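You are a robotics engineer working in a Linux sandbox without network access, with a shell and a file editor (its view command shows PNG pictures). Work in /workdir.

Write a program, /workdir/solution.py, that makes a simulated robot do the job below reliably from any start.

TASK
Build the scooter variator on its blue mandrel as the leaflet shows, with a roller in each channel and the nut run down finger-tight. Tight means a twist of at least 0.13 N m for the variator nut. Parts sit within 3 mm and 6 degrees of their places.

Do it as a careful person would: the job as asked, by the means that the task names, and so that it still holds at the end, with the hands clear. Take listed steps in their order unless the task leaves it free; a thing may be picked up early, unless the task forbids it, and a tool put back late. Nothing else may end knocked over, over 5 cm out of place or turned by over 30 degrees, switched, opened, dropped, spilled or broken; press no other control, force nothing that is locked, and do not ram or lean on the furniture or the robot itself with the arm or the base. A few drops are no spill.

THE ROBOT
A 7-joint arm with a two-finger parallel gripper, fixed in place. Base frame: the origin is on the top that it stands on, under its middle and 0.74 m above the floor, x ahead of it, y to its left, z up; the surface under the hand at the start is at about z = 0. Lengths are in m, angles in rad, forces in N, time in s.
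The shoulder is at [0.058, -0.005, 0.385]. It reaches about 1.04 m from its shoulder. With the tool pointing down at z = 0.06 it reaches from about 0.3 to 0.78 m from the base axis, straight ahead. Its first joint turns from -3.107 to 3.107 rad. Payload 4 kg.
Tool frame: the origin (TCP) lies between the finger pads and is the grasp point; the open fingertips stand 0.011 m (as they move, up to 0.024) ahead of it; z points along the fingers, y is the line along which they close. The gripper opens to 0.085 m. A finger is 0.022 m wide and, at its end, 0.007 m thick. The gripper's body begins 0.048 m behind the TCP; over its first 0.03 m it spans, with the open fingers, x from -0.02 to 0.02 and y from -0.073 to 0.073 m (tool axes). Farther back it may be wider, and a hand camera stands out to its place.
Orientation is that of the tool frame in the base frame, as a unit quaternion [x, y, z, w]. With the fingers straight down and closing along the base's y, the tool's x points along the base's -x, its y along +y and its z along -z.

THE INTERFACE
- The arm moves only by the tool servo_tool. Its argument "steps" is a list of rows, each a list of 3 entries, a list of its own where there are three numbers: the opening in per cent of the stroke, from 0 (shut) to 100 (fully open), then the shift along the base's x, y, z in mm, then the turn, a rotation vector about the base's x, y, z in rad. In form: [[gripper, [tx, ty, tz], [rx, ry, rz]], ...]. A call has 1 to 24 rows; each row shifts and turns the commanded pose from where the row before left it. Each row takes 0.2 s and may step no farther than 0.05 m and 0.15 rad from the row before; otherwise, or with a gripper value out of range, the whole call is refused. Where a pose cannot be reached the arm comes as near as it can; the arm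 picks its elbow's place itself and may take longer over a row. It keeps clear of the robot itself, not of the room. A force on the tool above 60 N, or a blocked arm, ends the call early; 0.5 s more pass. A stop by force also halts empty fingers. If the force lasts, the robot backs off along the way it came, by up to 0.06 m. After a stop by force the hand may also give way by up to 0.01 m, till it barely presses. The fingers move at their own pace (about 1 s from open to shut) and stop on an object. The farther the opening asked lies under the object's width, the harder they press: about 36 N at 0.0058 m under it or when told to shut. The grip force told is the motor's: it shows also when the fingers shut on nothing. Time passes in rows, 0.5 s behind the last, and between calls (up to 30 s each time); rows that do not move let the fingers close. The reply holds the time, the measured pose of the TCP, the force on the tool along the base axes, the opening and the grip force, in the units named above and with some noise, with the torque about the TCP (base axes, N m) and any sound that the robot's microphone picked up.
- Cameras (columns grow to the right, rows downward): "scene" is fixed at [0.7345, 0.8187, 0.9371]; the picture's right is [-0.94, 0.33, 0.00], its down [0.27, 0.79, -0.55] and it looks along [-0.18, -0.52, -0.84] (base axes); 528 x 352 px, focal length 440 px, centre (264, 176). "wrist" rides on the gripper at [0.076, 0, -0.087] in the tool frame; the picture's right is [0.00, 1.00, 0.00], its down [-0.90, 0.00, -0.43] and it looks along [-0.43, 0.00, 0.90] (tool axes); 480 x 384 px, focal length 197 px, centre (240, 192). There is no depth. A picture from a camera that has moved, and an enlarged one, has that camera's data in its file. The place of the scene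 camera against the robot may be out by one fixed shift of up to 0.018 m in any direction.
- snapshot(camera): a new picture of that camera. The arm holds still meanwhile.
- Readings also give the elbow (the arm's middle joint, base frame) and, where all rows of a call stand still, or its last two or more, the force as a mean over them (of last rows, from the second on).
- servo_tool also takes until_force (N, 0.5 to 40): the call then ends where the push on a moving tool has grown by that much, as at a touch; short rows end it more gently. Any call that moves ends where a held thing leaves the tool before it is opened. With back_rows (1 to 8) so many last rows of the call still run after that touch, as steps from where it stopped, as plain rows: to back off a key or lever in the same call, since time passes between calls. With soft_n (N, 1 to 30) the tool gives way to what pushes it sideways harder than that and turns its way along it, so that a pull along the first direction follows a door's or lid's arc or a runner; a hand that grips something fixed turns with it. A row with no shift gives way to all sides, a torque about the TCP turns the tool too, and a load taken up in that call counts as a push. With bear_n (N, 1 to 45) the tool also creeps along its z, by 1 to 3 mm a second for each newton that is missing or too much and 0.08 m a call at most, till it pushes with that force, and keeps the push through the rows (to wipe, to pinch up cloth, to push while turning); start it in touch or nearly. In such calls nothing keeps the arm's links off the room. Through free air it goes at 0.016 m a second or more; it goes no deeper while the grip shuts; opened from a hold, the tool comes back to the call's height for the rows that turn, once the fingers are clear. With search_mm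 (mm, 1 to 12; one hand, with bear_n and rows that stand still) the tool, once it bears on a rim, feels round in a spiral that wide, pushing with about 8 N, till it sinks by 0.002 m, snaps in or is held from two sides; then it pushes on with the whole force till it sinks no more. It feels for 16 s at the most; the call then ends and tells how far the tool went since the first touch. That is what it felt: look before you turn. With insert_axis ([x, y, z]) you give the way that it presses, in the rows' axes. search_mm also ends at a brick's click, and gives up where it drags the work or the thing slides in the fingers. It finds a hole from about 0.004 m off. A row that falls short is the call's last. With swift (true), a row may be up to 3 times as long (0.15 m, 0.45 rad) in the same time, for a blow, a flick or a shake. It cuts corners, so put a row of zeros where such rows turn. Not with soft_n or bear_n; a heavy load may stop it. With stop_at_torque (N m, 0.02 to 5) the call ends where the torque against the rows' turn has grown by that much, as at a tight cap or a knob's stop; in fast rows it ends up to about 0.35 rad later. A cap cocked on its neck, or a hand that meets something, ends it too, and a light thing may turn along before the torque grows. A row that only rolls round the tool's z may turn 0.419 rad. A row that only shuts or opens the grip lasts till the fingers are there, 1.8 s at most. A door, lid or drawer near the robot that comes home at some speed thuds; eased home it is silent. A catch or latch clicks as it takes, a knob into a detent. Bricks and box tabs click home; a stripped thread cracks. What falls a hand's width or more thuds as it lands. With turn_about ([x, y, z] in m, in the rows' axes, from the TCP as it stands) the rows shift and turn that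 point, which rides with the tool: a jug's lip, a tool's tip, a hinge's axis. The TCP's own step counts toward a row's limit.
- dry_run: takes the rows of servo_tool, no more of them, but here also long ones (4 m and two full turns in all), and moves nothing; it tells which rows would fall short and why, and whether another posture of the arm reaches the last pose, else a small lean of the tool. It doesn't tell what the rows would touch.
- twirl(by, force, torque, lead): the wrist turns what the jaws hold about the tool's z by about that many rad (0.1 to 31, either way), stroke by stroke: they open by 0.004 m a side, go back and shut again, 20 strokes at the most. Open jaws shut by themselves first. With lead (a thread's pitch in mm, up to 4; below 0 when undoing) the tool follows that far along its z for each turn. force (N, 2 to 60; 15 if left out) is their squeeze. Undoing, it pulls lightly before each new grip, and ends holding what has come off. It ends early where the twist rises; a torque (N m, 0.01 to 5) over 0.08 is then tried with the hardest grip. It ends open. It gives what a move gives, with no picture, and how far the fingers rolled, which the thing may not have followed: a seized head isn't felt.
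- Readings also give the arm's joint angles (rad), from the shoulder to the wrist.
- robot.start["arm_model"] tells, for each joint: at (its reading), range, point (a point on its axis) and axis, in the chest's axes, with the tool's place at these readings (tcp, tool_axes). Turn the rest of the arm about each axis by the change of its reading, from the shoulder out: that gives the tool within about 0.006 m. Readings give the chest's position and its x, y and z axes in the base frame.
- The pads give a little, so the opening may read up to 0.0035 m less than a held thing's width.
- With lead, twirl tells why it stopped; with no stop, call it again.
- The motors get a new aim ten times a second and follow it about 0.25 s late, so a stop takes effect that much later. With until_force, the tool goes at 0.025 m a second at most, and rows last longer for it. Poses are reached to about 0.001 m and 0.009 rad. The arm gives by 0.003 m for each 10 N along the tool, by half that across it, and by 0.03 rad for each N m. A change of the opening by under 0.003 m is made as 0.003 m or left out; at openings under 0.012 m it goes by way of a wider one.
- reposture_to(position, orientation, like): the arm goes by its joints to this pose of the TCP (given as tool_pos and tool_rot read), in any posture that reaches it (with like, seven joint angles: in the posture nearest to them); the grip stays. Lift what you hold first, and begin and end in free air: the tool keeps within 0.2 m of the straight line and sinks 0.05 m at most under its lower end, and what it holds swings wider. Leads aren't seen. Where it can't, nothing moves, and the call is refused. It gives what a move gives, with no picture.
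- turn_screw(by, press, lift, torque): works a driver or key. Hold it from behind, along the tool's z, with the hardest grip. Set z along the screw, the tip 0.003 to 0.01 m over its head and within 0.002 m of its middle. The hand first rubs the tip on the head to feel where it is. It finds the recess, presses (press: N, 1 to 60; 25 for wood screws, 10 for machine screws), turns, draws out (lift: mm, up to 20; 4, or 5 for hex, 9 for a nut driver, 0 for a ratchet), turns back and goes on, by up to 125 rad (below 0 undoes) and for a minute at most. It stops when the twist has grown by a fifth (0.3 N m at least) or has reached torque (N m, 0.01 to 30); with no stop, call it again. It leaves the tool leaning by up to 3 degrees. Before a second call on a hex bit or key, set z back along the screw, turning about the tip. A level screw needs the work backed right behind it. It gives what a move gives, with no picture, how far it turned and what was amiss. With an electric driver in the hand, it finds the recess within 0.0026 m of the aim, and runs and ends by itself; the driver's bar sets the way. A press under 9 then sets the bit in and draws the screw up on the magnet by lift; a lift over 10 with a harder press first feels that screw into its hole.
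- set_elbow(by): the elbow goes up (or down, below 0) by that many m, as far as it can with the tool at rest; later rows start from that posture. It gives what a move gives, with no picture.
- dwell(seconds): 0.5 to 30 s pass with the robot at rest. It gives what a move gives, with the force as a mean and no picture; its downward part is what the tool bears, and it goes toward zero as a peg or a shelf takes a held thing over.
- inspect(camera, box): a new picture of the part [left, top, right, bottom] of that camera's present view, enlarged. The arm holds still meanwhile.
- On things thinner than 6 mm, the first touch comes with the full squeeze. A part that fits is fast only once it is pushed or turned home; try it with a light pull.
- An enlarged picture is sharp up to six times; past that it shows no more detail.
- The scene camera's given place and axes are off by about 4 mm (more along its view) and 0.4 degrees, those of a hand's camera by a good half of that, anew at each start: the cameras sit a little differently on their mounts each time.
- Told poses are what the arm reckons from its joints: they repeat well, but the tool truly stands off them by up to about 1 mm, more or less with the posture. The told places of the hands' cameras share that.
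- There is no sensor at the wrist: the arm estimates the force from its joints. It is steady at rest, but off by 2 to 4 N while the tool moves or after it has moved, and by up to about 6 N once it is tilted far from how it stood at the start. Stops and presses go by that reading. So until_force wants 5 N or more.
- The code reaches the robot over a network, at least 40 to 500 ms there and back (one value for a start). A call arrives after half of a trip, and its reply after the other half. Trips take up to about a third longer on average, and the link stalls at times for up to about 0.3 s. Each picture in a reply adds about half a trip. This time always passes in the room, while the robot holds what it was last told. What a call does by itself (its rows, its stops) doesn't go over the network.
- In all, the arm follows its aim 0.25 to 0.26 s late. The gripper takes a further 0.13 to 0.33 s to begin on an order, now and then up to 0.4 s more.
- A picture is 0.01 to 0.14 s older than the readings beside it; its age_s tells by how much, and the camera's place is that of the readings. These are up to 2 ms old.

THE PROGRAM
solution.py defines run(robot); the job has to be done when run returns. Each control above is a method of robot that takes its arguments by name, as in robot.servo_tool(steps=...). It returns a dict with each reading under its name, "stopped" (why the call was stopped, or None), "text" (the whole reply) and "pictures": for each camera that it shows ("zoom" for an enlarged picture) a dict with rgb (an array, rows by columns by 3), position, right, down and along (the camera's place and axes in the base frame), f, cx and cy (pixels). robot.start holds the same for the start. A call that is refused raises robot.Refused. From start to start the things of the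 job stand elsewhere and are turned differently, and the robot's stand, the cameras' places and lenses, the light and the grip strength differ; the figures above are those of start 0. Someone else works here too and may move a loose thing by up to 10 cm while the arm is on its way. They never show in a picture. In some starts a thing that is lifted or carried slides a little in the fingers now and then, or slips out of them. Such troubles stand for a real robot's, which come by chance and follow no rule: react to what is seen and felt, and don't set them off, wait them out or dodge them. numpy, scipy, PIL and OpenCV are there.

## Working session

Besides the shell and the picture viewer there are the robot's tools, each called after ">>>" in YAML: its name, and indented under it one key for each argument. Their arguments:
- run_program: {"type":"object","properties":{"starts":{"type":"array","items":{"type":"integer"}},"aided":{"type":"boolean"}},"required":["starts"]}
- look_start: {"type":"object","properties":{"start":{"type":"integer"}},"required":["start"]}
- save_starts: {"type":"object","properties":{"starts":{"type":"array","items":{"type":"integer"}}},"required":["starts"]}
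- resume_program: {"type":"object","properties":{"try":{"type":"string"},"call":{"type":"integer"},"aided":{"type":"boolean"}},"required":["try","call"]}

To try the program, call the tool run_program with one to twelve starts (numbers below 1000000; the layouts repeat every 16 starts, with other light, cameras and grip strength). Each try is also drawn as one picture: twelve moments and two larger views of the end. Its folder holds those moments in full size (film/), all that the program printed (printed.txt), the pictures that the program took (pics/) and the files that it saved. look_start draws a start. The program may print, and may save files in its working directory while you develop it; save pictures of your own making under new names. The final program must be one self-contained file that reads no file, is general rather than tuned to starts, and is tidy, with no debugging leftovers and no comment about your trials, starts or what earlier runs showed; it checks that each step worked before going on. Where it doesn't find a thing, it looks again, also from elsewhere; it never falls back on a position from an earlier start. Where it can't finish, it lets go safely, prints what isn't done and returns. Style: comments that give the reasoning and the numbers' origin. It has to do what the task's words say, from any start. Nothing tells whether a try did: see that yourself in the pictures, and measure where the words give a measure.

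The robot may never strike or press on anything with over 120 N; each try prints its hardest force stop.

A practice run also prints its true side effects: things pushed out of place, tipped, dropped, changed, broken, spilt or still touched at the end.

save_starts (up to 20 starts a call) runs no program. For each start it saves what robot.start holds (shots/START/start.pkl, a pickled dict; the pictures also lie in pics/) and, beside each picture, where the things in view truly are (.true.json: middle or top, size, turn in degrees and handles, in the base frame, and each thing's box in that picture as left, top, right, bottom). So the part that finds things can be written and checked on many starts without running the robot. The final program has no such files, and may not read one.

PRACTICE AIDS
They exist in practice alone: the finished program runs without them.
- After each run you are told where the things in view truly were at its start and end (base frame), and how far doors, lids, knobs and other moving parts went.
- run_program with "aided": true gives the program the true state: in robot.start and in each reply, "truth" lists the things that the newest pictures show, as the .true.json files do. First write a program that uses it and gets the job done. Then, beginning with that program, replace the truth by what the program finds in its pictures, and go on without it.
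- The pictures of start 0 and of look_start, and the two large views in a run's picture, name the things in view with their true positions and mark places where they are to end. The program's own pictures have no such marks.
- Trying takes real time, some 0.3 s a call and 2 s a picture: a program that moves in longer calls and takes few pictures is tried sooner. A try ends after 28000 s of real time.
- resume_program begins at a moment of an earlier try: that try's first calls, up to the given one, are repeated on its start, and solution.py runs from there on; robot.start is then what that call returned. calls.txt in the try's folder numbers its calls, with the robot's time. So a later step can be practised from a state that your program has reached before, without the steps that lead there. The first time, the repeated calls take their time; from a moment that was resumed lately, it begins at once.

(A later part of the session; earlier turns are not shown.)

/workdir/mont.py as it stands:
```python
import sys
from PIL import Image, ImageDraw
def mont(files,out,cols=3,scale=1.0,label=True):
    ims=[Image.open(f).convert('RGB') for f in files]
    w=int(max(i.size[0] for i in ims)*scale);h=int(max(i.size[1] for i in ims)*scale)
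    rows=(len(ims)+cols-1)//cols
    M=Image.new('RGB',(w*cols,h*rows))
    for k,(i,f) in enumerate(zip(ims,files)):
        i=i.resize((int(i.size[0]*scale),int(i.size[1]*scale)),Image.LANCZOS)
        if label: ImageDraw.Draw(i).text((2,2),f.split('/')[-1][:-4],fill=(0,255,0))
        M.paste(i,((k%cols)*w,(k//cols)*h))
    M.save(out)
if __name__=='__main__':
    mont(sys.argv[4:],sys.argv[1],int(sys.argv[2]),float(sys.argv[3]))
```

>>> run_program:
  starts: [152,153,154,155,156,157,158,159,160,161,162,163]

```text
start 152: the program ran to its end; ended at 1954 s after 847 calls; force stops 0; side effects: none; picture: runs/041_start152/film.png
truly, at the start (base frame, m): starter dog middle [0.32, 0.549, 0.005], turned -54.0 degrees; finned drive face middle [0.002, 0.67, 0.016], turned 77.0 degrees; copper shim middle [0.136, 0.378, 0.015], turned -116.0 degrees; long drive boss middle [0.045, 0.532, 0.018], turned 50.0 degrees; sliding face middle [0.33, 0.714, 0.021], turned -75.0 degrees; roller weight middle [0.1, 0.579, 0.01], turned -140.0 degrees; roller weight middle [0.205, 0.687, 0.01], turned 138.0 degrees; roller weight middle [0.18, 0.64, 0.01], turned 1.0 degrees; roller weight middle [0.164, 0.592, 0.01], turned 54.0 degrees; roller weight middle [0.428, 0.567, 0.01], turned 42.0 degrees; roller weight middle [0.382, 0.245, 0.01], turned -148.0 degrees; ramp plate middle [0.282, 0.367, 0.009], turned 86.0 degrees; slide guide middle [0.377, 0.305, 0.008], turned 139.0 degrees; slide guide middle [0.184, 0.445, 0.008], turned 58.0 degrees; slide guide middle [0.296, 0.255, 0.008], turned 169.0 degrees; spacer collar middle [0.214, 0.267, 0.006], turned 98.0 degrees
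truly, at the end (base frame, m): finned drive face middle [0.245, 0.5, 0.05], turned 63.0 degrees; sliding face middle [0.245, 0.5, 0.088], turned -89.0 degrees; ramp plate middle [0.245, 0.5, 0.106], turned 31.0 degrees; slide guide middle [0.292, 0.501, 0.102], turned 1.0 degrees; slide guide middle [0.221, 0.541, 0.102], turned 121.0 degrees; slide guide middle [0.222, 0.459, 0.102], turned -121.0 degrees; spacer collar middle [0.245, 0.5, 0.121], turned 107.0 degrees; steel washer middle [0.245, 0.501, 0.128], turned -100.0 degrees; variator nut middle [0.245, 0.5, 0.136], turned 123.0 degrees; shim rest middle [0.123, 0.351, 0.007], turned -116.0 degrees; roller holder middle [0.385, 0.505, 0.004], turned -90.0 degrees; variator leaflet middle [0.556, 0.499, 0.133], turned -91.0 degrees
starter dog: it slipped out
drive boss: it slipped out
The variator is built and its nut is tight.

start 153: the program ran to its end; ended at 1921 s after 738 calls; force stops 0; side effects: none; picture: runs/041_start153/film.png
truly, at the start (base frame, m): starter dog middle [0.633, 0.453, 0.005], turned 58.0 degrees; finned drive face middle [0.763, 0.407, 0.016], turned 61.0 degrees; copper shim middle [0.478, 0.187, 0.015], turned -136.0 degrees; long drive boss middle [0.749, 0.21, 0.018], turned 152.0 degrees; sliding face middle [0.872, 0.283, 0.021], turned 109.0 degrees; roller weight middle [0.681, 0.052, 0.017], turned 152.0 degrees; roller weight middle [0.521, 0.39, 0.01], turned -2.0 degrees; roller weight middle [0.568, 0.306, 0.01], turned 167.0 degrees; roller weight middle [0.612, 0.344, 0.01], turned 89.0 degrees; roller weight middle [0.617, 0.009, 0.01], turned 165.0 degrees; roller weight middle [0.393, 0.042, 0.01], turned -132.0 degrees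; ramp plate middle [0.53, 0.074, 0.009], turned 119.0 degrees; slide guide middle [0.519, 0.318, 0.008], turned 79.0 degrees; slide guide middle [0.753, 0.056, 0.008], turned -89.0 degrees; slide guide middle [0.403, 0.328, 0.008], turned -169.0 degrees; spacer collar middle [0.636, 0.112, 0.006], turned 113.0 degrees
truly, at the end (base frame, m): finned drive face middle [0.633, 0.215, 0.05], turned 57.0 degrees; sliding face middle [0.633, 0.215, 0.088], turned 104.0 degrees; ramp plate middle [0.633, 0.216, 0.106], turned 105.0 degrees; slide guide middle [0.645, 0.261, 0.102], turned 75.0 degrees; slide guide middle [0.588, 0.204, 0.102], turned -165.0 degrees; slide guide middle [0.666, 0.182, 0.102], turned -45.0 degrees; spacer collar middle [0.633, 0.216, 0.121], turned 42.0 degrees; steel washer middle [0.633, 0.216, 0.128], turned -167.0 degrees; variator nut middle [0.633, 0.216, 0.136], turned -165.0 degrees; shim rest middle [0.456, 0.166, 0.007], turned -136.0 degrees; roller holder middle [0.731, 0.109, 0.004], turned -135.0 degrees; variator leaflet middle [0.864, -0.014, 0.133], turned -136.0 degrees
The variator is built and its nut is tight.

start 154: the program ran to its end; ended at 1662 s after 752 calls; force stops 0; side effects: none; picture: runs/041_start154/film.png
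truly, at the start (base frame, m): starter dog middle [0.527, 0.372, 0.005], turned 33.0 degrees; finned drive face middle [0.657, 0.319, 0.016], turned -139.0 degrees; copper shim middle [0.376, 0.179, 0.015], turned -144.0 degrees; long drive boss middle [0.711, 0.417, 0.018], turned 135.0 degrees; sliding face middle [0.785, 0.247, 0.021], turned -130.0 degrees; roller weight middle [0.601, 0.118, 0.01], turned -88.0 degrees; roller weight middle [0.513, 0.304, 0.01], turned -137.0 degrees; roller weight middle [0.432, 0.236, 0.01], turned 50.0 degrees; roller weight middle [0.412, 0.286, 0.01], turned -76.0 degrees; roller weight middle [0.649, 0.188, 0.01], turned -152.0 degrees; roller weight middle [0.328, -0.098, 0.01], turned -113.0 degrees; ramp plate middle [0.46, 0.08, 0.009], turned -162.0 degrees; slide guide middle [0.329, 0.024, 0.008], turned 74.0 degrees; slide guide middle [0.289, -0.062, 0.008], turned -88.0 degrees; slide guide middle [0.428, -0.092, 0.008], turned 71.0 degrees; spacer collar middle [0.564, 0.27, 0.006], turned 12.0 degrees
truly, at the end (base frame, m): finned drive face middle [0.527, 0.18, 0.05], turned -107.0 degrees; sliding face middle [0.527, 0.18, 0.088], turned -135.0 degrees; ramp plate middle [0.527, 0.18, 0.106], turned -135.0 degrees; slide guide middle [0.561, 0.146, 0.102], turned -45.0 degrees; slide guide middle [0.482, 0.167, 0.102], turned -165.0 degrees; slide guide middle [0.539, 0.225, 0.102], turned 75.0 degrees; spacer collar middle [0.527, 0.18, 0.121], turned -22.0 degrees; steel washer middle [0.526, 0.18, 0.128], turned -141.0 degrees; variator nut middle [0.527, 0.18, 0.136], turned -102.0 degrees; shim rest middle [0.352, 0.162, 0.007], turned -144.0 degrees; roller holder middle [0.629, 0.085, 0.004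], turned -135.0 degrees
finned drive face: it isn't where it was
The variator is built and its nut is tight.

start 155: the program ran to its end; ended at 2138 s after 869 calls; force stops 0; side effects: none; picture: runs/041_start155/film.png
truly, at the start (base frame, m): starter dog middle [0.73, 0.307, 0.005], turned 62.0 degrees; finned drive face middle [0.718, 0.491, 0.016], turned -130.0 degrees; copper shim middle [0.471, 0.188, 0.015], turned -158.0 degrees; long drive boss middle [0.611, 0.39, 0.018], turned 111.0 degrees; sliding face middle [0.883, 0.276, 0.021], turned -48.0 degrees; roller weight middle [0.662, 0.124, 0.01], turned -162.0 degrees; roller weight middle [0.82, 0.129, 0.01], turned 131.0 degrees; roller weight middle [0.743, 0.223, 0.01], turned 19.0 degrees; roller weight middle [0.543, 0.25, 0.01], turned 169.0 degrees; roller weight middle [0.612, -0.012, 0.01], turned -29.0 degrees; roller weight middle [0.604, 0.334, 0.01], turned 114.0 degrees; ramp plate middle [0.542, 0.079, 0.009], turned -162.0 degrees; slide guide middle [0.42, 0.279, 0.008], turned -91.0 degrees; slide guide middle [0.58, -0.031, 0.008], turned -103.0 degrees; slide guide middle [0.522, -0.097, 0.008], turned 175.0 degrees; spacer collar middle [0.356, 0.114, 0.006], turned 67.0 degrees
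truly, at the end (base frame, m): finned drive face middle [0.633, 0.216, 0.05], turned -169.0 degrees; sliding face middle [0.634, 0.216, 0.088], turned -15.0 degrees; ramp plate middle [0.633, 0.216, 0.106], turned -135.0 degrees; slide guide middle [0.646, 0.261, 0.102], turned 75.0 degrees; slide guide middle [0.667, 0.182, 0.102], turned -45.0 degrees; slide guide middle [0.588, 0.204, 0.102], turned -165.0 degrees; spacer collar middle [0.633, 0.216, 0.121], turned 60.0 degrees; steel washer middle [0.633, 0.216, 0.128], turned -158.0 degrees; variator nut middle [0.633, 0.216, 0.136], turned 17.0 degrees; shim rest middle [0.444, 0.177, 0.007], turned -158.0 degrees; roller holder middle [0.735, 0.12, 0.004], turned -135.0 degrees
copper shim: it won't go into its place
sliding face: it can't be made out in the fingers
The variator is built and its nut is tight.

start 156: the program ran to its end; ended at 1195 s after 615 calls; force stops 0; side effects: none; picture: runs/041_start156/film.png
truly, at the start (base frame, m): starter dog middle [0.095, 0.624, 0.005], turned 75.0 degrees; finned drive face middle [0.233, 0.798, 0.016], turned -92.0 degrees; copper shim middle [0.198, 0.409, 0.015], turned -84.0 degrees; long drive boss middle [0.116, 0.707, 0.018], turned 158.0 degrees; sliding face middle [0.408, 0.774, 0.021], turned -112.0 degrees; roller weight middle [0.457, 0.402, 0.01], turned 52.0 degrees; roller weight middle [0.177, 0.601, 0.01], turned -18.0 degrees; roller weight middle [0.445, 0.479, 0.015], turned -2.0 degrees; roller weight middle [0.359, 0.599, 0.01], turned -142.0 degrees; roller weight middle [0.247, 0.222, 0.01], turned -138.0 degrees; roller weight middle [0.198, 0.558, 0.01], turned 24.0 degrees; ramp plate middle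 [0.325, 0.395, 0.009], turned -125.0 degrees; slide guide middle [0.117, 0.346, 0.008], turned 145.0 degrees; slide guide middle [0.107, 0.409, 0.008], turned -146.0 degrees; slide guide middle [0.378, 0.247, 0.008], turned -54.0 degrees; spacer collar middle [0.308, 0.277, 0.006], turned -163.0 degrees
truly, at the end (base frame, m): finned drive face middle [0.295, 0.55, 0.05], turned -105.0 degrees; long drive boss middle [0.295, 0.55, 0.085], turned 150.0 degrees; sliding face middle [0.295, 0.551, 0.088], turned -90.0 degrees; roller weight middle [0.318, 0.537, 0.088], turned 150.0 degrees; roller weight middle [0.295, 0.578, 0.088], turned -90.0 degrees; roller weight middle [0.294, 0.523, 0.088], turned -90.0 degrees; roller weight middle [0.318, 0.565, 0.088], turned -150.0 degrees; roller weight middle [0.253, 0.226, 0.01], turned -149.0 degrees; roller weight middle [0.271, 0.565, 0.088], turned 150.0 degrees; ramp plate middle [0.325, 0.395, 0.009], turned -125.0 degrees; slide guide middle [0.117, 0.346, 0.008], turned 145.0 degrees; slide guide middle [0.107, 0.409, 0.008], turned -146.0 degrees; slide guide middle [0.378, 0.247, 0.008], turned -54.0 degrees; spacer collar middle [0.308, 0.277, 0.006], turned -163.0 degrees; steel washer middle [0.204, 0.35, 0.015], turned -84.0 degrees; variator nut middle [0.476, 0.214, 0.007], turned -57.0 degrees
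starter dog: the fingers didn't close on it
roller: the fingers didn't close on it
roller: the fingers didn't close on it
roller: the fingers didn't close on it
roller: the fingers didn't close on it
roller: the fingers didn't close on it
roller: the fingers didn't close on it
roller: the fingers didn't close on it
roller: the fingers didn't close on it
roller: the fingers didn't close on it
roller: the fingers didn't close on it
Not finished: the roller couldn't be built in. Still to do: fit the roller, fit the ramp plate, fit the slide guide, fit the slide guide, fit the slide guide, fit the spacer collar, fit the washer, fit the nut, run the nut down.

start 157: the program ran to its end; ended at 2036 s after 894 calls; force stops 0; side effects: none; picture: runs/041_start157/film.png
truly, at the start (base frame, m): starter dog middle [0.114, 0.582, 0.005], turned -98.0 degrees; finned drive face middle [0.154, 0.821, 0.016], turned -65.0 degrees; copper shim middle [0.16, 0.474, 0.015], turned -98.0 degrees; long drive boss middle [0.272, 0.699, 0.018], turned 33.0 degrees; sliding face middle [0.366, 0.817, 0.021], turned -78.0 degrees; roller weight middle [0.381, 0.716, 0.01], turned 112.0 degrees; roller weight middle [0.468, 0.633, 0.01], turned 143.0 degrees; roller weight middle [0.355, 0.61, 0.01], turned -36.0 degrees; roller weight middle [0.373, 0.258, 0.01], turned -154.0 degrees; roller weight middle [0.454, 0.338, 0.01], turned -27.0 degrees; roller weight middle [0.399, 0.607, 0.01], turned -38.0 degrees; ramp plate middle [0.315, 0.446, 0.009], turned -156.0 degrees; slide guide middle [0.478, 0.282, 0.008], turned 139.0 degrees; slide guide middle [0.273, 0.295, 0.008], turned 74.0 degrees; slide guide middle [0.314, 0.333, 0.008], turned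 160.0 degrees; spacer collar middle [0.396, 0.319, 0.006], turned -56.0 degrees
truly, at the end (base frame, m): finned drive face middle [0.295, 0.6, 0.05], turned -84.0 degrees; sliding face middle [0.295, 0.6, 0.088], turned -91.0 degrees; ramp plate middle [0.295, 0.6, 0.106], turned -90.0 degrees; slide guide middle [0.342, 0.6, 0.102], turned 0.0 degrees; slide guide middle [0.271, 0.56, 0.102], turned -120.0 degrees; slide guide middle [0.272, 0.641, 0.102], turned 119.0 degrees; spacer collar middle [0.295, 0.6, 0.121], turned -33.0 degrees; steel washer middle [0.295, 0.6, 0.128], turned -115.0 degrees; variator nut middle [0.295, 0.6, 0.136], turned 1.0 degrees; shim rest middle [0.156, 0.444, 0.007], turned -98.0 degrees; roller holder middle [0.435, 0.605, 0.004], turned -90.0 degrees; variator leaflet middle [0.599, 0.537, 0.133], turned -92.0 degrees
The variator is built and its nut is tight.

start 158: the program ran to its end; ended at 1930 s after 880 calls; force stops 0; side effects: none; picture: runs/041_start158/film.png
truly, at the start (base frame, m): starter dog middle [0.169, 0.609, 0.005], turned -100.0 degrees; finned drive face middle [0.111, 0.795, 0.016], turned 137.0 degrees; copper shim middle [0.136, 0.51, 0.015], turned -85.0 degrees; long drive boss middle [0.38, 0.598, 0.018], turned 5.0 degrees; sliding face middle [0.387, 0.75, 0.021], turned -92.0 degrees; roller weight middle [0.271, 0.625, 0.01], turned 75.0 degrees; roller weight middle [0.232, 0.577, 0.01], turned 125.0 degrees; roller weight middle [0.38, 0.247, 0.01], turned -30.0 degrees; roller weight middle [0.052, 0.531, 0.01], turned -16.0 degrees; roller weight middle [0.333, 0.262, 0.01], turned -7.0 degrees; roller weight middle [0.212, 0.495, 0.01], turned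 129.0 degrees; ramp plate middle [0.325, 0.395, 0.009], turned -125.0 degrees; slide guide middle [0.48, 0.428, 0.008], turned -146.0 degrees; slide guide middle [0.21, 0.311, 0.008], turned -179.0 degrees; slide guide middle [0.458, 0.354, 0.008], turned 79.0 degrees; spacer collar middle [0.491, 0.642, 0.006], turned 172.0 degrees
truly, at the end (base frame, m): finned drive face middle [0.295, 0.55, 0.05], turned 80.0 degrees; sliding face middle [0.295, 0.55, 0.088], turned -89.0 degrees; ramp plate middle [0.295, 0.55, 0.106], turned -90.0 degrees; slide guide middle [0.272, 0.51, 0.102], turned -120.0 degrees; slide guide middle [0.342, 0.551, 0.102], turned 0.0 degrees; slide guide middle [0.271, 0.591, 0.102], turned 121.0 degrees; spacer collar middle [0.295, 0.55, 0.121], turned 57.0 degrees; steel washer middle [0.295, 0.551, 0.128], turned -98.0 degrees; variator nut middle [0.295, 0.55, 0.136], turned -117.0 degrees; shim rest middle [0.14, 0.48, 0.007], turned -85.0 degrees; roller holder middle [0.435, 0.555, 0.004], turned -90.0 degrees
finned drive face: it isn't where it was
roller: the fingers didn't close on it
The variator is built and its nut is tight.

start 159: the program ran to its end; ended at 1833 s after 828 calls; force stops 0; side effects: none; picture: runs/041_start159/film.png
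truly, at the start (base frame, m): starter dog middle [0.554, 0.242, 0.005], turned -36.0 degrees; finned drive face middle [0.548, 0.404, 0.016], turned 152.0 degrees; copper shim middle [0.336, 0.225, 0.015], turned -120.0 degrees; long drive boss middle [0.455, -0.025, 0.018], turned 134.0 degrees; sliding face middle [0.729, 0.269, 0.021], turned -128.0 degrees; roller weight middle [0.393, 0.106, 0.01], turned -49.0 degrees; roller weight middle [0.403, 0.04, 0.01], turned -6.0 degrees; roller weight middle [0.622, 0.0, 0.01], turned -142.0 degrees; roller weight middle [0.522, -0.025, 0.008], turned -20.0 degrees; roller weight middle [0.302, 0.05, 0.01], turned 130.0 degrees; roller weight middle [0.403, 0.187, 0.01], turned 36.0 degrees; ramp plate middle [0.428, 0.284, 0.009], turned 47.0 degrees; slide guide middle [0.285, 0.098, 0.008], turned -37.0 degrees; slide guide middle [0.282, -0.015, 0.008], turned 18.0 degrees; slide guide middle [0.406, -0.045, 0.008], turned -37.0 degrees; spacer collar middle [0.246, -0.075, 0.006], turned -20.0 degrees
truly, at the end (base frame, m): finned drive face middle [0.492, 0.145, 0.05], turned 176.0 degrees; sliding face middle [0.492, 0.146, 0.088], turned -16.0 degrees; ramp plate middle [0.492, 0.145, 0.106], turned -16.0 degrees; slide guide middle [0.505, 0.191, 0.102], turned 74.0 degrees; slide guide middle [0.446, 0.134, 0.102], turned -166.0 degrees; slide guide middle [0.524, 0.112, 0.102], turned -46.0 degrees; spacer collar middle [0.492, 0.145, 0.121], turned -33.0 degrees; steel washer middle [0.492, 0.145, 0.128], turned -154.0 degrees; variator nut middle [0.491, 0.145, 0.136], turned 15.0 degrees; shim rest middle [0.321, 0.198, 0.007], turned -120.0 degrees; roller holder middle [0.603, 0.079, 0.004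], turned -138.0 degrees; variator leaflet middle [0.708, -0.1, 0.133], turned -134.0 degrees
The variator is built and its nut is tight.

start 160: the program ran to its end; ended at 1889 s after 754 calls; force stops 0; side effects: none; picture: runs/041_start160/film.png
truly, at the start (base frame, m): starter dog middle [0.549, 0.43, 0.005], turned 6.0 degrees; finned drive face middle [0.691, 0.47, 0.016], turned -67.0 degrees; copper shim middle [0.485, 0.352, 0.015], turned -113.0 degrees; long drive boss middle [0.618, 0.337, 0.018], turned -94.0 degrees; sliding face middle [0.899, 0.315, 0.021], turned 23.0 degrees; roller weight middle [0.617, 0.098, 0.01], turned -27.0 degrees; roller weight middle [0.72, 0.305, 0.01], turned 83.0 degrees; roller weight middle [0.764, 0.339, 0.01], turned 96.0 degrees; roller weight middle [0.624, 0.019, 0.01], turned -147.0 degrees; roller weight middle [0.745, 0.23, 0.01], turned -134.0 degrees; roller weight middle [0.513, -0.123, 0.01], turned 90.0 degrees; ramp plate middle [0.511, 0.063, 0.009], turned 105.0 degrees; slide guide middle [0.382, 0.269, 0.008], turned 77.0 degrees; slide guide middle [0.682, 0.138, 0.008], turned -115.0 degrees; slide guide middle [0.421, 0.365, 0.008], turned -161.0 degrees; spacer collar middle [0.482, -0.086, 0.006], turned -89.0 degrees
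truly, at the end (base frame, m): finned drive face middle [0.633, 0.216, 0.05], turned -74.0 degrees; sliding face middle [0.634, 0.216, 0.088], turned -13.0 degrees; ramp plate middle [0.633, 0.216, 0.106], turned 107.0 degrees; slide guide middle [0.668, 0.183, 0.102], turned -43.0 degrees; slide guide middle [0.588, 0.202, 0.102], turned -163.0 degrees; slide guide middle [0.644, 0.262, 0.102], turned 77.0 degrees; spacer collar middle [0.633, 0.215, 0.121], turned -62.0 degrees; steel washer middle [0.633, 0.215, 0.128], turned -173.0 degrees; variator nut middle [0.633, 0.216, 0.136], turned 14.0 degrees; shim rest middle [0.474, 0.324, 0.007], turned -113.0 degrees; roller holder middle [0.735, 0.12, 0.004], turned -135.0 degrees
The variator is built and its nut is tight.

start 161: the program ran to its end; ended at 1683 s after 742 calls; force stops 0; side effects: none; picture: runs/041_start161/film.png
truly, at the start (base frame, m): starter dog middle [0.519, 0.281, 0.005], turned -23.0 degrees; finned drive face middle [0.619, 0.506, 0.016], turned -105.0 degrees; copper shim middle [0.456, 0.199, 0.015], turned -154.0 degrees; long drive boss middle [0.689, 0.304, 0.018], turned 172.0 degrees; sliding face middle [0.808, 0.336, 0.021], turned -133.0 degrees; roller weight middle [0.635, -0.004, 0.01], turned 52.0 degrees; roller weight middle [0.553, -0.144, 0.01], turned -134.0 degrees; roller weight middle [0.607, 0.328, 0.01], turned -145.0 degrees; roller weight middle [0.446, 0.061, 0.01], turned -168.0 degrees; roller weight middle [0.686, 0.155, 0.01], turned 18.0 degrees; roller weight middle [0.72, 0.028, 0.01], turned 61.0 degrees; ramp plate middle [0.554, 0.081, 0.009], turned 142.0 degrees; slide guide middle [0.458, 0.319, 0.008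], turned -92.0 degrees; slide guide middle [0.349, 0.133, 0.008], turned -169.0 degrees; slide guide middle [0.544, -0.052, 0.008], turned -152.0 degrees; spacer collar middle [0.333, 0.069, 0.006], turned 176.0 degrees
truly, at the end (base frame, m): finned drive face middle [0.633, 0.215, 0.05], turned -138.0 degrees; sliding face middle [0.633, 0.215, 0.088], turned -135.0 degrees; ramp plate middle [0.633, 0.216, 0.106], turned 105.0 degrees; slide guide middle [0.646, 0.261, 0.102], turned 75.0 degrees; slide guide middle [0.667, 0.182, 0.102], turned -45.0 degrees; slide guide middle [0.588, 0.203, 0.102], turned -166.0 degrees; spacer collar middle [0.633, 0.216, 0.121], turned -173.0 degrees; steel washer middle [0.633, 0.215, 0.128], turned -158.0 degrees; variator nut middle [0.633, 0.216, 0.136], turned 152.0 degrees; shim rest middle [0.429, 0.186, 0.007], turned -154.0 degrees; roller holder middle [0.735, 0.12, 0.004], turned -135.0 degrees
The variator is built and its nut is tight.

start 162: the program ran to its end; ended at 1670 s after 785 calls; force stops 0; side effects: none; picture: runs/041_start162/film.png
truly, at the start (base frame, m): starter dog middle [0.115, 0.531, 0.005], turned -157.0 degrees; finned drive face middle [0.09, 0.732, 0.016], turned -105.0 degrees; copper shim middle [0.205, 0.445, 0.015], turned -90.0 degrees; long drive boss middle [0.28, 0.66, 0.018], turned -4.0 degrees; sliding face middle [0.425, 0.771, 0.021], turned 13.0 degrees; roller weight middle [0.314, 0.276, 0.01], turned 125.0 degrees; roller weight middle [0.204, 0.624, 0.01], turned -10.0 degrees; roller weight middle [0.211, 0.72, 0.01], turned 56.0 degrees; roller weight middle [0.37, 0.623, 0.01], turned -128.0 degrees; roller weight middle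 [0.169, 0.254, 0.01], turned -112.0 degrees; roller weight middle [0.374, 0.494, 0.01], turned 117.0 degrees; ramp plate middle [0.299, 0.411, 0.009], turned 90.0 degrees; slide guide middle [0.216, 0.499, 0.008], turned -179.0 degrees; slide guide middle [0.417, 0.283, 0.008], turned 103.0 degrees; slide guide middle [0.376, 0.297, 0.008], turned 153.0 degrees; spacer collar middle [0.091, 0.426, 0.006], turned -58.0 degrees
truly, at the end (base frame, m): finned drive face middle [0.295, 0.55, 0.05], turned -124.0 degrees; sliding face middle [0.295, 0.551, 0.088], turned 30.0 degrees; ramp plate middle [0.295, 0.55, 0.106], turned 151.0 degrees; slide guide middle [0.271, 0.591, 0.102], turned 121.0 degrees; slide guide middle [0.272, 0.51, 0.102], turned -119.0 degrees; slide guide middle [0.342, 0.551, 0.102], turned 0.0 degrees; spacer collar middle [0.295, 0.55, 0.121], turned -78.0 degrees; steel washer middle [0.295, 0.551, 0.128], turned -99.0 degrees; variator nut middle [0.295, 0.55, 0.136], turned 61.0 degrees; shim rest middle [0.202, 0.415, 0.007], turned -87.0 degrees; roller holder middle [0.435, 0.555, 0.004], turned -90.0 degrees
roller: it slipped out
The variator is built and its nut is tight.

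start 163: the program ran to its end; ended at 1912 s after 946 calls; force stops 0; side effects: none; picture: runs/041_start163/film.png
truly, at the start (base frame, m): starter dog middle [0.382, 0.25, 0.005], turned -105.0 degrees; finned drive face middle [0.655, 0.483, 0.016], turned -158.0 degrees; copper shim middle [0.499, 0.18, 0.015], turned -133.0 degrees; long drive boss middle [0.69, 0.314, 0.018], turned 119.0 degrees; sliding face middle [0.862, 0.308, 0.021], turned -124.0 degrees; roller weight middle [0.55, 0.246, 0.01], turned -59.0 degrees; roller weight middle [0.619, 0.363, 0.01], turned 110.0 degrees; roller weight middle [0.729, 0.206, 0.01], turned 56.0 degrees; roller weight middle [0.445, -0.075, 0.01], turned -4.0 degrees; roller weight middle [0.55, -0.11, 0.01], turned 43.0 degrees; roller weight middle [0.665, 0.147, 0.01], turned 140.0 degrees; ramp plate middle [0.532, 0.035, 0.009], turned -70.0 degrees; slide guide middle [0.6, 0.261, 0.008], turned -32.0 degrees; slide guide middle [0.54, -0.159, 0.008], turned 150.0 degrees; slide guide middle [0.36, 0.111, 0.008], turned -46.0 degrees; spacer collar middle [0.506, 0.398, 0.006], turned 154.0 degrees
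truly, at the end (base frame, m): sliding face middle [0.634, 0.215, 0.088], turned -135.0 degrees; ramp plate middle [0.633, 0.215, 0.107], turned -15.0 degrees; slide guide middle [0.454, 0.306, 0.007], turned -143.0 degrees; slide guide middle [0.667, 0.182, 0.102], turned -45.0 degrees; spacer collar middle [0.507, 0.398, 0.006], turned 155.0 degrees; steel washer middle [0.458, 0.137, 0.015], turned -133.0 degrees; shim rest middle [0.479, 0.158, 0.007], turned -133.0 degrees
starter dog: it slipped out
drive boss: it slipped out
ramp plate: it slipped out
slide guide: it isn't where it was
slide guide: it isn't where it was
slide guide: it isn't where it was
slide guide: it isn't where it was
slide guide: it isn't where it was
slide guide: it isn't where it was
slide guide: it isn't where it was
slide guide: it isn't where it was
slide guide: it isn't where it was
slide guide: it isn't where it was
Not finished: the slide guide couldn't be built in. Still to do: fit the slide guide, fit the spacer collar, fit the washer, fit the nut, run the nut down.
```

```bash
cd /workdir
grep -E 'closed|SETBACK' runs/041_start156/log.txt | cut -c1-100; awk '/STATE 10/,0' runs/041_start156/log.txt | grep -v '  go t' | cut -c1-130 | head -24; echo; grep -h closed runs/041_start158/log.txt | tr '\n' ';'
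```

```text
  closed 0 for 45.4 25.6
SETBACK the fingers didn't close on it at [95.0 624.8 24.1]
  closed 44 for 45.4 31.1
  closed 30 for 30.2 31.8
  closed 29.1 for 30.2 31.5
  closed 23.6 for 24 31.8
  closed 36 for 36.2 31.6
  closed 14.9 for 15 31.5
  closed 14.9 for 15 32.2
  closed 14.9 for 15 32.2
  closed 14.9 for 15 32.3
  closed 14.9 for 15 32.1
  closed 0 for 23.6 21.4
SETBACK the fingers didn't close on it at [247.3 231.0 43.4]
  closed 0 for 24 22
SETBACK the fingers didn't close on it at [236.2 224.1 43.8]
  closed 0 for 24 24.8
SETBACK the fingers didn't close on it at [243.5 234.8 42.4]
  closed 0 for 22.8 22.5
SETBACK the fingers didn't close on it at [248.8 211.4 43.4]
  closed 0 for 20 21.9
SETBACK the fingers didn't close on it at [250.9 216.4 44.2]
  closed 0 for 19.3 23.5
SETBACK the fingers didn't close on it at [256.6 222.5 43.1]
  closed 0 for 22.8 21.9
SETBACK the fingers didn't close on it at [245.4 230.8 44.2]
  closed 0 for 24 22.4
SETBACK the fingers didn't close on it at [238.5 227.3 44.0]
  closed 0 for 22.2 21.7
SETBACK the fingers didn't close on it at [253.2 232.1 43.5]
  closed 0 for 22.2 22.3
SETBACK the fingers didn't close on it at [261.2 221.9 43.4]
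STATE 10 call 453 told 75.82 0.13 -86.79
== roller 0 t 765
  d066_find_roller 0.721 at [246.9 223.4 10.2] 0.317 [('nut', 0.41)]
  grip cost 7.49 yaw/tilt 36.5 -15 open 0.0356 turn 0 r 0.296
  d067_hover_roller 0.78 at [246.8 223.9 11.1] [-0.06 0.55 0.94]
  lower  miss [0.16 0.06 -0.47] [-0.4, -2.5, 2.3]
  closed 0 for 23.6 21.4
SETBACK the fingers didn't close on it at [247.3 231.0 43.4]
== roller 1 t 809
  d068_find_roller 0.696 at [245.4 220.1 10.2] 0.298 [('nut', 0.45)]
  grip cost 8.82 yaw/tilt -73.5 25 open 0.036 turn 0 r 0.285
  d069_hover_roller 0.821 at [244.8 219.8 11.1] [-0.52 -0.33 0.82]
  lower  miss [0.46 0.33 -0.33] [-1.6, -2.2, 0.4]
  closed 0 for 24 22
SETBACK the fingers didn't close on it at [236.2 224.1 43.8]
== roller 2 t 847
  d070_find_roller 0.708 at [245.4 218.5 10.2] 0.31 [('nut', 0.43)]
  grip cost 8.98 yaw/tilt 46.3 -30 open 0.036 turn 0 r 0.297
  d071_hover_roller 0.796 at [245.6 219.2 11.2] [0.21 0.72 0.94]
  lower  miss [0.31 0.38 -0.50] [-2.2, -1.7, 0.8]
  closed 0 for 24 24.8
SETBACK the fingers didn't close on it at [243.5 234.8 42.4]
== roller 3 t 885
  d072_find_roller 0.723 at [245.5 218.5 10.2] 0.324 [('nut', 0.44)]

  closed 14.8 for 15 25.9;  closed 14.8 for 15 25.9;  closed 44 for 45.4 25.7;  closed 30 for 30.2 25.4;  closed 29.6 for 30.2 26;  closed 23.7 for 24 25.6;  closed 35.9 for 36.2 25.8;  closed 0 for 15 18.7;  closed 14.8 for 15 25.9;  closed 14.8 for 15 26.1;  closed 14.8 for 15 25.7;  closed 14.8 for 15 25.9;  closed 14.8 for 15 26.1;  closed 24.4 for 24 26.3;  closed 14.8 for 15 26;  closed 28.9 for 30.2 26.1;  closed 18.1 for 18 25.6;  closed 18.1 for 18 25.9;  closed 18.1 for 18 25.8;  closed 25.2 for 26 25.8;  closed 27.8 for 28.2 26.4;  closed 21.8 for 22 25.8;
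```

```bash
cd /workdir && awk '/STATE 11/,0' runs/041_start163/log.txt | grep -v '  go t' | cut -c1-150 | head -110
```

```text
STATE 11 call 593 told 75.75 -0.05 -86.84
== ramp plate 0 t 934
  d088_find_ramp 0.996 at [533.6 36.0 8.3] 0.92 []
  grip cost 0.00705 yaw/tilt -14.3 0 open 0.0422 turn None r 0.475
  d089_hover_ramp 0.939 at [532.6 35.9 8.6] [-1.1 -0.14 0.29]
  lower  miss [0.22 0.11 0.09] [-0.3, 1.4, 5.4]
  closed 30 for 30.2 40.9
SETBACK it slipped out at [532.2 36.1 76.1]
== ramp plate 1 t 968
  d090_find_ramp 0.993 at [532.5 36.1 8.0] 0.907 []
  grip cost 0.00708 yaw/tilt -14.5 0 open 0.0422 turn None r 0.474
  d091_hover_ramp 0.944 at [532.0 35.9 8.7] [-0.51 -0.16 0.69]
  lower  miss [0.02 0.07 0.19] [-0.5, 0.1, 2.0]
  closed 30 for 30.2 40.8
  d092_hand_ramp 0.863 at [632.6 215.6 168.2] [-0.12 -0.06 0.11] [-0.06 -0.04 -0.05] 
  d093_turn_sliding 0.811 at [633.7 215.7 88.3] -0.0527 [0.51 -0.11 67.1]
  lower  miss [-0.39 0.14 1.8] [0.0, 0.6, 4.7]
  reached -0.164 over seat; left -0.165
  bias [-0.68 0.25 -0.0]
  d094_check_ramp 0.93 at [633.4 216.5 107.3] [0.86 0.86 0.86]
  off [0.17 0.68 0.58] 74.3
STATE 12 call 645 told 75.75 -0.05 -86.84
== slide guide 0 t 1025
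  d095_find_slide 0.94 at [360.7 111.9 7.7] 0.35 []
  grip cost 0.0643 yaw/tilt -66.5 0 open 0.03 turn None r 0.321
  d096_hover_slide 0.845 at [359.8 111.7 7.7] [-0.84 -0.15 0.02]
  lower  miss [0.77 -0.12 0.38] [0.1, 0.1, 2.9]
  closed 18.1 for 18 41
  d097_hand_slide 0.82 at [667.1 182.1 129.4] [-0.16 -0.19 0.06] [-0.26 -0.02 0.25] 
  d098_turn_ramp 0.84 at [633.4 216.2 106.8] -0.56 [0.19 0.41 98.1]
  d099_turn_sliding 0.893 at [633.6 215.9 88.3] -0.0731 [0.38 0.12 67.1]
  lower  miss [0.33 0.77 -0.70] [-0.9, -1.2, 4.8]
  lower  miss [0.56 0.68 0.77] [-0.1, 1.1, 7.3]
  reached -1.22 over seat; left -1.23
  drift -1.41
  d100_turn_ramp 0.817 at [633.1 215.9 106.3] 1.73 [-0.16 0.14 97.6]
  d101_turn_sliding 0.843 at [633.6 215.7 88.0] 1.21 [0.37 -0.12 66.8]
  d102_check_slide 0.889 at [667.7 182.3 102.1] [0.78 0.77 0.78]
  off [0.58 -0.23 0.18] -44.5
STATE 13 call 680 told 75.74 -0.06 -86.85
== slide guide 0 t 1134
  d103_find_slide 0.914 at [541.1 -158.3 7.9] 0.358 []
  grip cost 0.289 yaw/tilt 169 0 open 0.03 turn None r 0.506
  d104_hover_slide 0.871 at [540.5 -158.5 7.9] [-0.53 -0.23 0.03]
  lower  miss [0.17 0.35 -0.13] [0.2, -1.7, 3.8]
  closed 18.1 for 18 40.5
  d105_hand_slide 0.859 at [644.7 261.2 129.8] [-0.41 -0.24 0.26] [0.60 -0.51 0.82] 
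  d106_turn_ramp 0.794 at [633.2 216.0 107.1] 0.0215 [-0.06 0.25 98.4]
  d107_turn_sliding 0.867 at [633.6 215.8 88.4] -0.0485 [0.37 -0.02 67.1]
  lower  miss [-0.27 -0.60 0.92] [-0.9, 0.3, 5.5]
  reached -1.08 over seat; left -1.08
  drift 0.126
  d108_turn_ramp 0.793 at [633.2 215.3 106.6] -0.284 [-0.00 -0.46 97.8]
  d109_turn_sliding 0.877 at [633.7 215.5 88.3] -0.000751 [0.46 -0.31 67.1]
  d110_check_slide 0.905 at [645.9 261.1 102.9] [0.77 0.77 0.77]
  off [0.17 -0.01 0.73] 75.1
STATE 14 call 717 told 75.75 -0.06 -86.86
== slide guide 0 t 1235
  d111_find_slide 0.591 at [490.5 372.8 7.0] 0.157 []
  grip cost 4.64 yaw/tilt 14.8 0 open 0.0327 turn 0 r 0.57
  d112_hover_slide 0.309 at [489.9 376.5 7.1] [-0.62 3.7 0.11]
SETBACK it isn't where it was at [490.7 372.9 70.5]
== slide guide 1 t 1290
  d113_find_slide 0.604 at [490.4 372.8 7.0] 0.169 []
  grip cost 4.77 yaw/tilt 29.9 10 open 0.0318 turn 0 r 0.566
  d114_hover_slide 0.55 at [489.9 373.1 6.9] [-0.41 0.34 -0.10]
SETBACK it isn't where it was at [489.2 368.7 71.2]
== slide guide 2 t 1337
  d115_find_slide 0.639 at [490.4 372.7 7.0] 0.193 []
  grip cost 4.85 yaw/tilt -150 0 open 0.0318 turn 0 r 0.569
  d116_hover_slide 0.397 at [490.0 372.6 7.0] [-0.44 -0.16 0.00]
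SETBACK it isn't where it was at [491.3 372.8 70.8]
== slide guide 3 t 1390
  d117_find_slide 0.613 at [490.2 373.0 6.9] 0.174 []
  grip cost 4.99 yaw/tilt -165 -10 open 0.0327 turn 0 r 0.566
  d118_hover_slide 0.343 at [490.4 374.0 6.7] [0.19 1.0 -0.17]
SETBACK it isn't where it was at [488.2 369.8 71.6]
== slide guide 4 t 1448
  d119_find_slide 0.598 at [490.1 372.9 7.0] 0.159 []
  grip cost 5.07 yaw/tilt 14.3 20 open 0.0327 turn 0 r 0.562
  d120_hover_slide 0.53 at [490.4 375.1 13.6] [0.28 2.2 6.6]
SETBACK it isn't where it was at [486.2 366.5 73.3]
== slide guide 5 t 1500
  d121_find_slide 0.62 at [490.2 373.1 7.0] 0.177 []
  grip cost 5.15 yaw/tilt -166 10 open 0.0327 turn 0 r 0.573
  d122_hover_slide 0.384 at [490.1 372.3 6.8] [-0.02 -0.80 -0.19]
SETBACK it isn't where it was at [492.8 376.3 71.2]
== slide guide 6 t 1552
  d123_find_slide 0.591 at [490.4 373.0 7.0] 0.161 []
  grip cost 5.23 yaw/tilt 29.6 -10 open 0.0318 turn 0 r 0.573
  d124_hover_slide 0.364 at [490.0 373.8 12.8] [-0.39 0.78 5.8]
SETBACK it isn't where it was at [492.3 377.3 72.2]
== slide guide 7 t 1606
  d125_find_slide 0.635 at [490.2 373.0 7.0] 0.186 []
  grip cost 5.29 yaw/tilt -150 -20 open 0.0318 turn 0 r 0.563
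  d126_hover_slide 0.396 at [490.2 373.8 6.9] [-0.06 0.73 -0.11]
SETBACK it isn't where it was at [487.8 365.9 72.8]
== slide guide 8 t 1658
  d127_find_slide 0.578 at [490.2 373.0 7.0] 0.149 []
  d128_find_slide 0.718 at [490.6 374.2 6.9] 0.243 []
  grip cost 5.77 yaw/tilt 49.1 5 open 0.03 turn 0 r 0.566
  d129_hover_slide 0.629 at [490.3 376.7 7.1] [-0.22 2.5 0.16]
  lower  miss [0.07 0.56 0.26] [-0.5, 1.7, 2.9]
  closed 18.1 for 18 41.4
  aside [0.45 0.30 0.03] 5
  lower stopped in row 10: the force on the tool changed by as much  miss [0.21 -0.15 2.0] [-2.9, 0.8, 5.4]
  d130_find_slide 0.804 at [451.8 304.7 7.0] 0.366 []
  grip cost 0.0894 yaw/tilt 0.328 -40 open 0.03 turn 1.57 r 0.514
  d131_hover_slide 0.474 at [455.2 306.9 6.4] [3.4 2.2 -0.57]
SETBACK it isn't where it was at [466.1 315.9 72.8]
```

```bash
cd /workdir && awk '/d131_hover/,0' runs/041_start163/log.txt | grep -v '  go t' | cut -c1-150; grep -n -E 'ROOM|aside|closed|find_slide|hover_slide|grip cost' runs/041_start163/log.txt | head -16 | cut -c1-130; A=runs/041_start163; B=runs/041_start156; python mont.py /tmp/m.png 5 0.62 $A/d111*.jpg $A/d112*.jpg $A/d114*.jpg $A/d116*.jpg $A/d128*.jpg $A/d129*.jpg $A/d130*.jpg $A/d131*.jpg $B/d066*.jpg $B/d067*.jpg; python - <<'EOF'
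import cv2
m=cv2.imread('/workdir/runs/041_start156/map.png'); cv2.imwrite('/tmp/m2.png',cv2.resize(m[330:520,150:400],None,fx=3,fy=3,interpolation=cv2.INTER_NEAREST))
EOF
```

```text
  d131_hover_slide 0.474 at [455.2 306.9 6.4] [3.4 2.2 -0.57]
SETBACK it isn't where it was at [466.1 315.9 72.8]
== slide guide 9 t 1856
  d132_find_slide 0.808 at [451.6 304.3 6.9] 0.369 []
  grip cost 3.09 yaw/tilt 0.355 -40 open 0.03 turn 1.57 r 0.514
  d133_hover_slide 0.485 at [455.4 306.8 6.9] [3.8 2.4 -0.09]
SETBACK it isn't where it was at [465.9 315.1 72.5]
46:  d011_find_slide 0.927 at [599.9 261.5 8.0] 0.423 []
47:  grip cost 7.45 yaw/tilt -74.3 25 open 0.033 turn 0 r 0.596
48:ROOM slide guide 56.5 0
49:  grip cost 1.51 yaw/tilt 122 -10 open 0.03 turn None r 0.6
53:  d012_hover_slide 0.896 at [599.8 261.3 8.4] [-0.18 -0.17 0.35]
57:  closed 18.1 for 18 40.8
59:  aside [0.46 0.31 0.03] -10
68:  grip cost 4.23 yaw/tilt 127 20 open 0.027 turn None r 0.628
69:ROOM roller 75.9 None
74:  grip cost 0.705 yaw/tilt -86.1 20 open 0.027 turn None r 0.548
75:ROOM roller 89 None
85:  grip cost 5.24 yaw/tilt -35.4 -5 open 0.0348 turn 0 r 0.703
86:ROOM roller 96.7 0
87:  grip cost 0.517 yaw/tilt 39.5 0 open 0.027 turn None r 0.701
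95:  closed 14.9 for 15 40.9
97:  aside [0.46 0.31 0.03] 0
```

View /tmp/m.png

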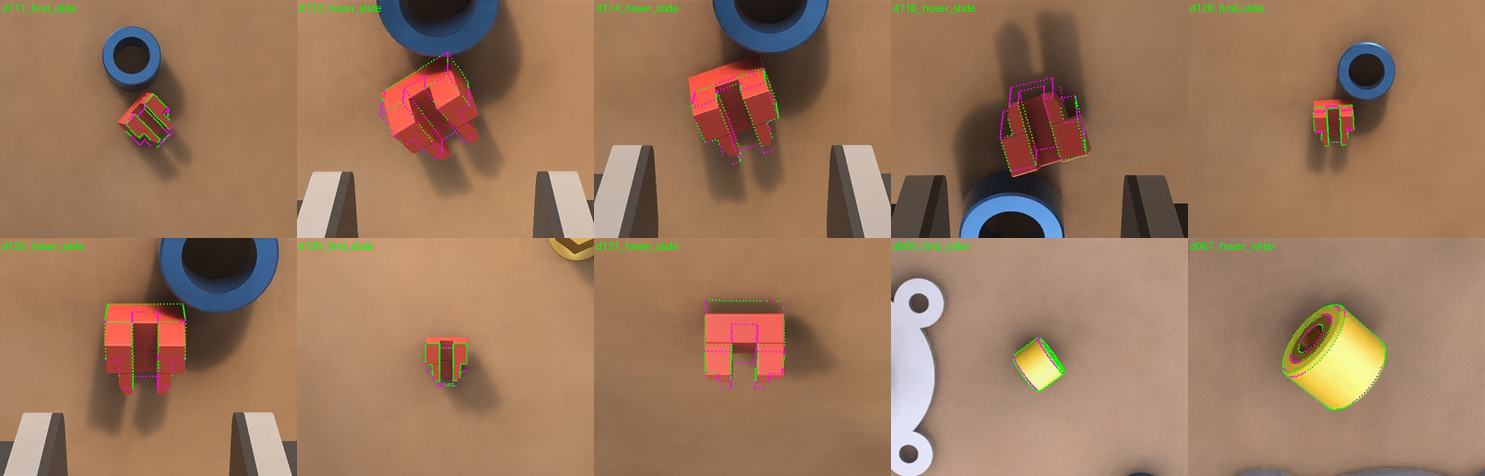

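View /tmp/m2.png

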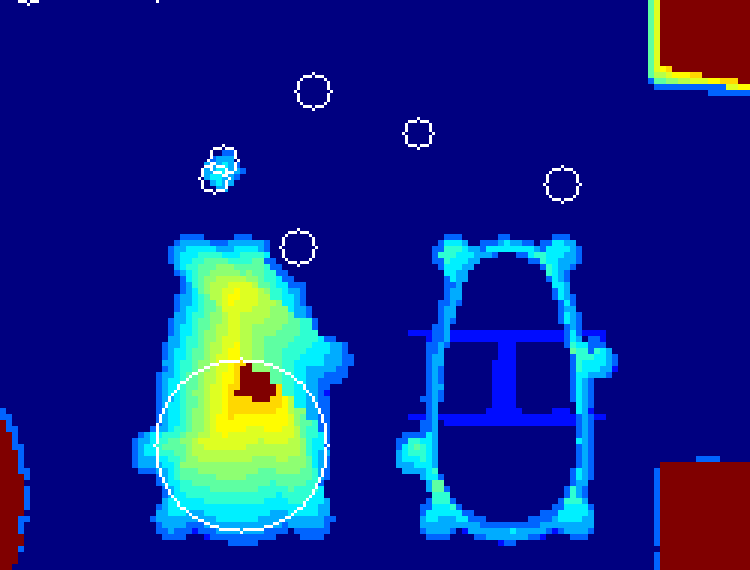

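```bash
cd /workdir && sed -n '46,104p' runs/041_start163/log.txt | grep -v '  go t' | cut -c1-150; grep -E 'find_(roller|slide)' runs/041_start163/log.txt | cut -c1-70 | head -12; python - <<'EOF'
import pickle,zlib,numpy as np
st=pickle.loads(zlib.decompress(open('/workdir/runs/041_start156/state_00.bin','rb').read()))
for s in st['sightings']:
    if np.hypot(s['p'][0]-.247,s['p'][1]-.222)<.04: print({k:np.round(v,3) for k,v in s.items()})
EOF
A=runs/041_start163; python mont.py /tmp/m.png 4 0.6 $A/d01[1-8]*.jpg
```

```text
  d011_find_slide 0.927 at [599.9 261.5 8.0] 0.423 []
  grip cost 7.45 yaw/tilt -74.3 25 open 0.033 turn 0 r 0.596
ROOM slide guide 56.5 0
  grip cost 1.51 yaw/tilt 122 -10 open 0.03 turn None r 0.6
  d012_hover_slide 0.896 at [599.8 261.3 8.4] [-0.18 -0.17 0.35]
  lower  miss [0.18 0.37 0.01] [-0.2, -0.7, 4.5]
  closed 18.1 for 18 40.8
  aside [0.46 0.31 0.03] -10
  d013_find_roller 0.844 at [666.1 147.4 10.1] 0.444 []
  grip cost 4.23 yaw/tilt 127 20 open 0.027 turn None r 0.628
ROOM roller 75.9 None
  d014_find_roller 0.809 at [549.7 246.7 10.1] 0.437 []
  grip cost 0.705 yaw/tilt -86.1 20 open 0.027 turn None r 0.548
ROOM roller 89 None
  d015_find_roller 0.773 at [729.5 207.3 10.3] 0.374 []
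  d016_locate_roller 0.769 at [729.4 207.2 9.7] True 89.2
  d017_locate_roller 0.769 at [729.4 207.2 9.7] True 89.2
  grip cost 5.24 yaw/tilt -35.4 -5 open 0.0348 turn 0 r 0.703
ROOM roller 96.7 0
  grip cost 0.517 yaw/tilt 39.5 0 open 0.027 turn None r 0.701
  d018_hover_roller 0.912 at [729.6 207.4 11.5] [0.04 0.15 1.2]
  lower  miss [0.41 0.09 0.10] [-0.2, 0.1, 3.6]
  closed 14.9 for 15 40.9
  aside [0.46 0.31 0.03] 0
  lower stopped in row 10: the force on the tool changed by as much  miss [0.02 1.1 3.4] [-1.2, -1.4, 4.5]
  d011_find_slide 0.927 at [599.9 261.5 8.0] 0.423 []
  d013_find_roller 0.844 at [666.1 147.4 10.1] 0.444 []
  d014_find_roller 0.809 at [549.7 246.7 10.1] 0.437 []
  d015_find_roller 0.773 at [729.5 207.3 10.3] 0.374 []
  d050_find_roller 0.802 at [549.9 246.7 10.3] 0.435 []
  d056_find_roller 0.79 at [618.8 364.1 10.1] 0.422 []
  d062_find_roller 0.757 at [665.9 146.8 10.2] 0.362 []
  d068_find_roller 0.766 at [550.9 -110.1 10.2] 0.379 []
  d074_find_roller 0.902 at [445.7 -75.0 10.4] 0.407 []
  d080_find_roller 0.795 at [454.2 308.0 10.3] 0.379 []
  d095_find_slide 0.94 at [360.7 111.9 7.7] 0.35 []
  d103_find_slide 0.914 at [541.1 -158.3 7.9] 0.358 []
{'p': array([0.242, 0.22 , 0.011]), 'features': array([ 5.894, -0.094, -0.517,  0.159]), 'weight': np.float64(34.348), 'alone': np.float64(0.81), 'setbacks': np.int64(0)}
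{'p': array([0.247, 0.231, 0.011]), 'features': array([ 6.   , -0.099, -0.37 ,  0.191], dtype=float32), 'weight': np.float64(6.85), 'alone': np.float64(0.719), 'setbacks': np.int64(0)}
```

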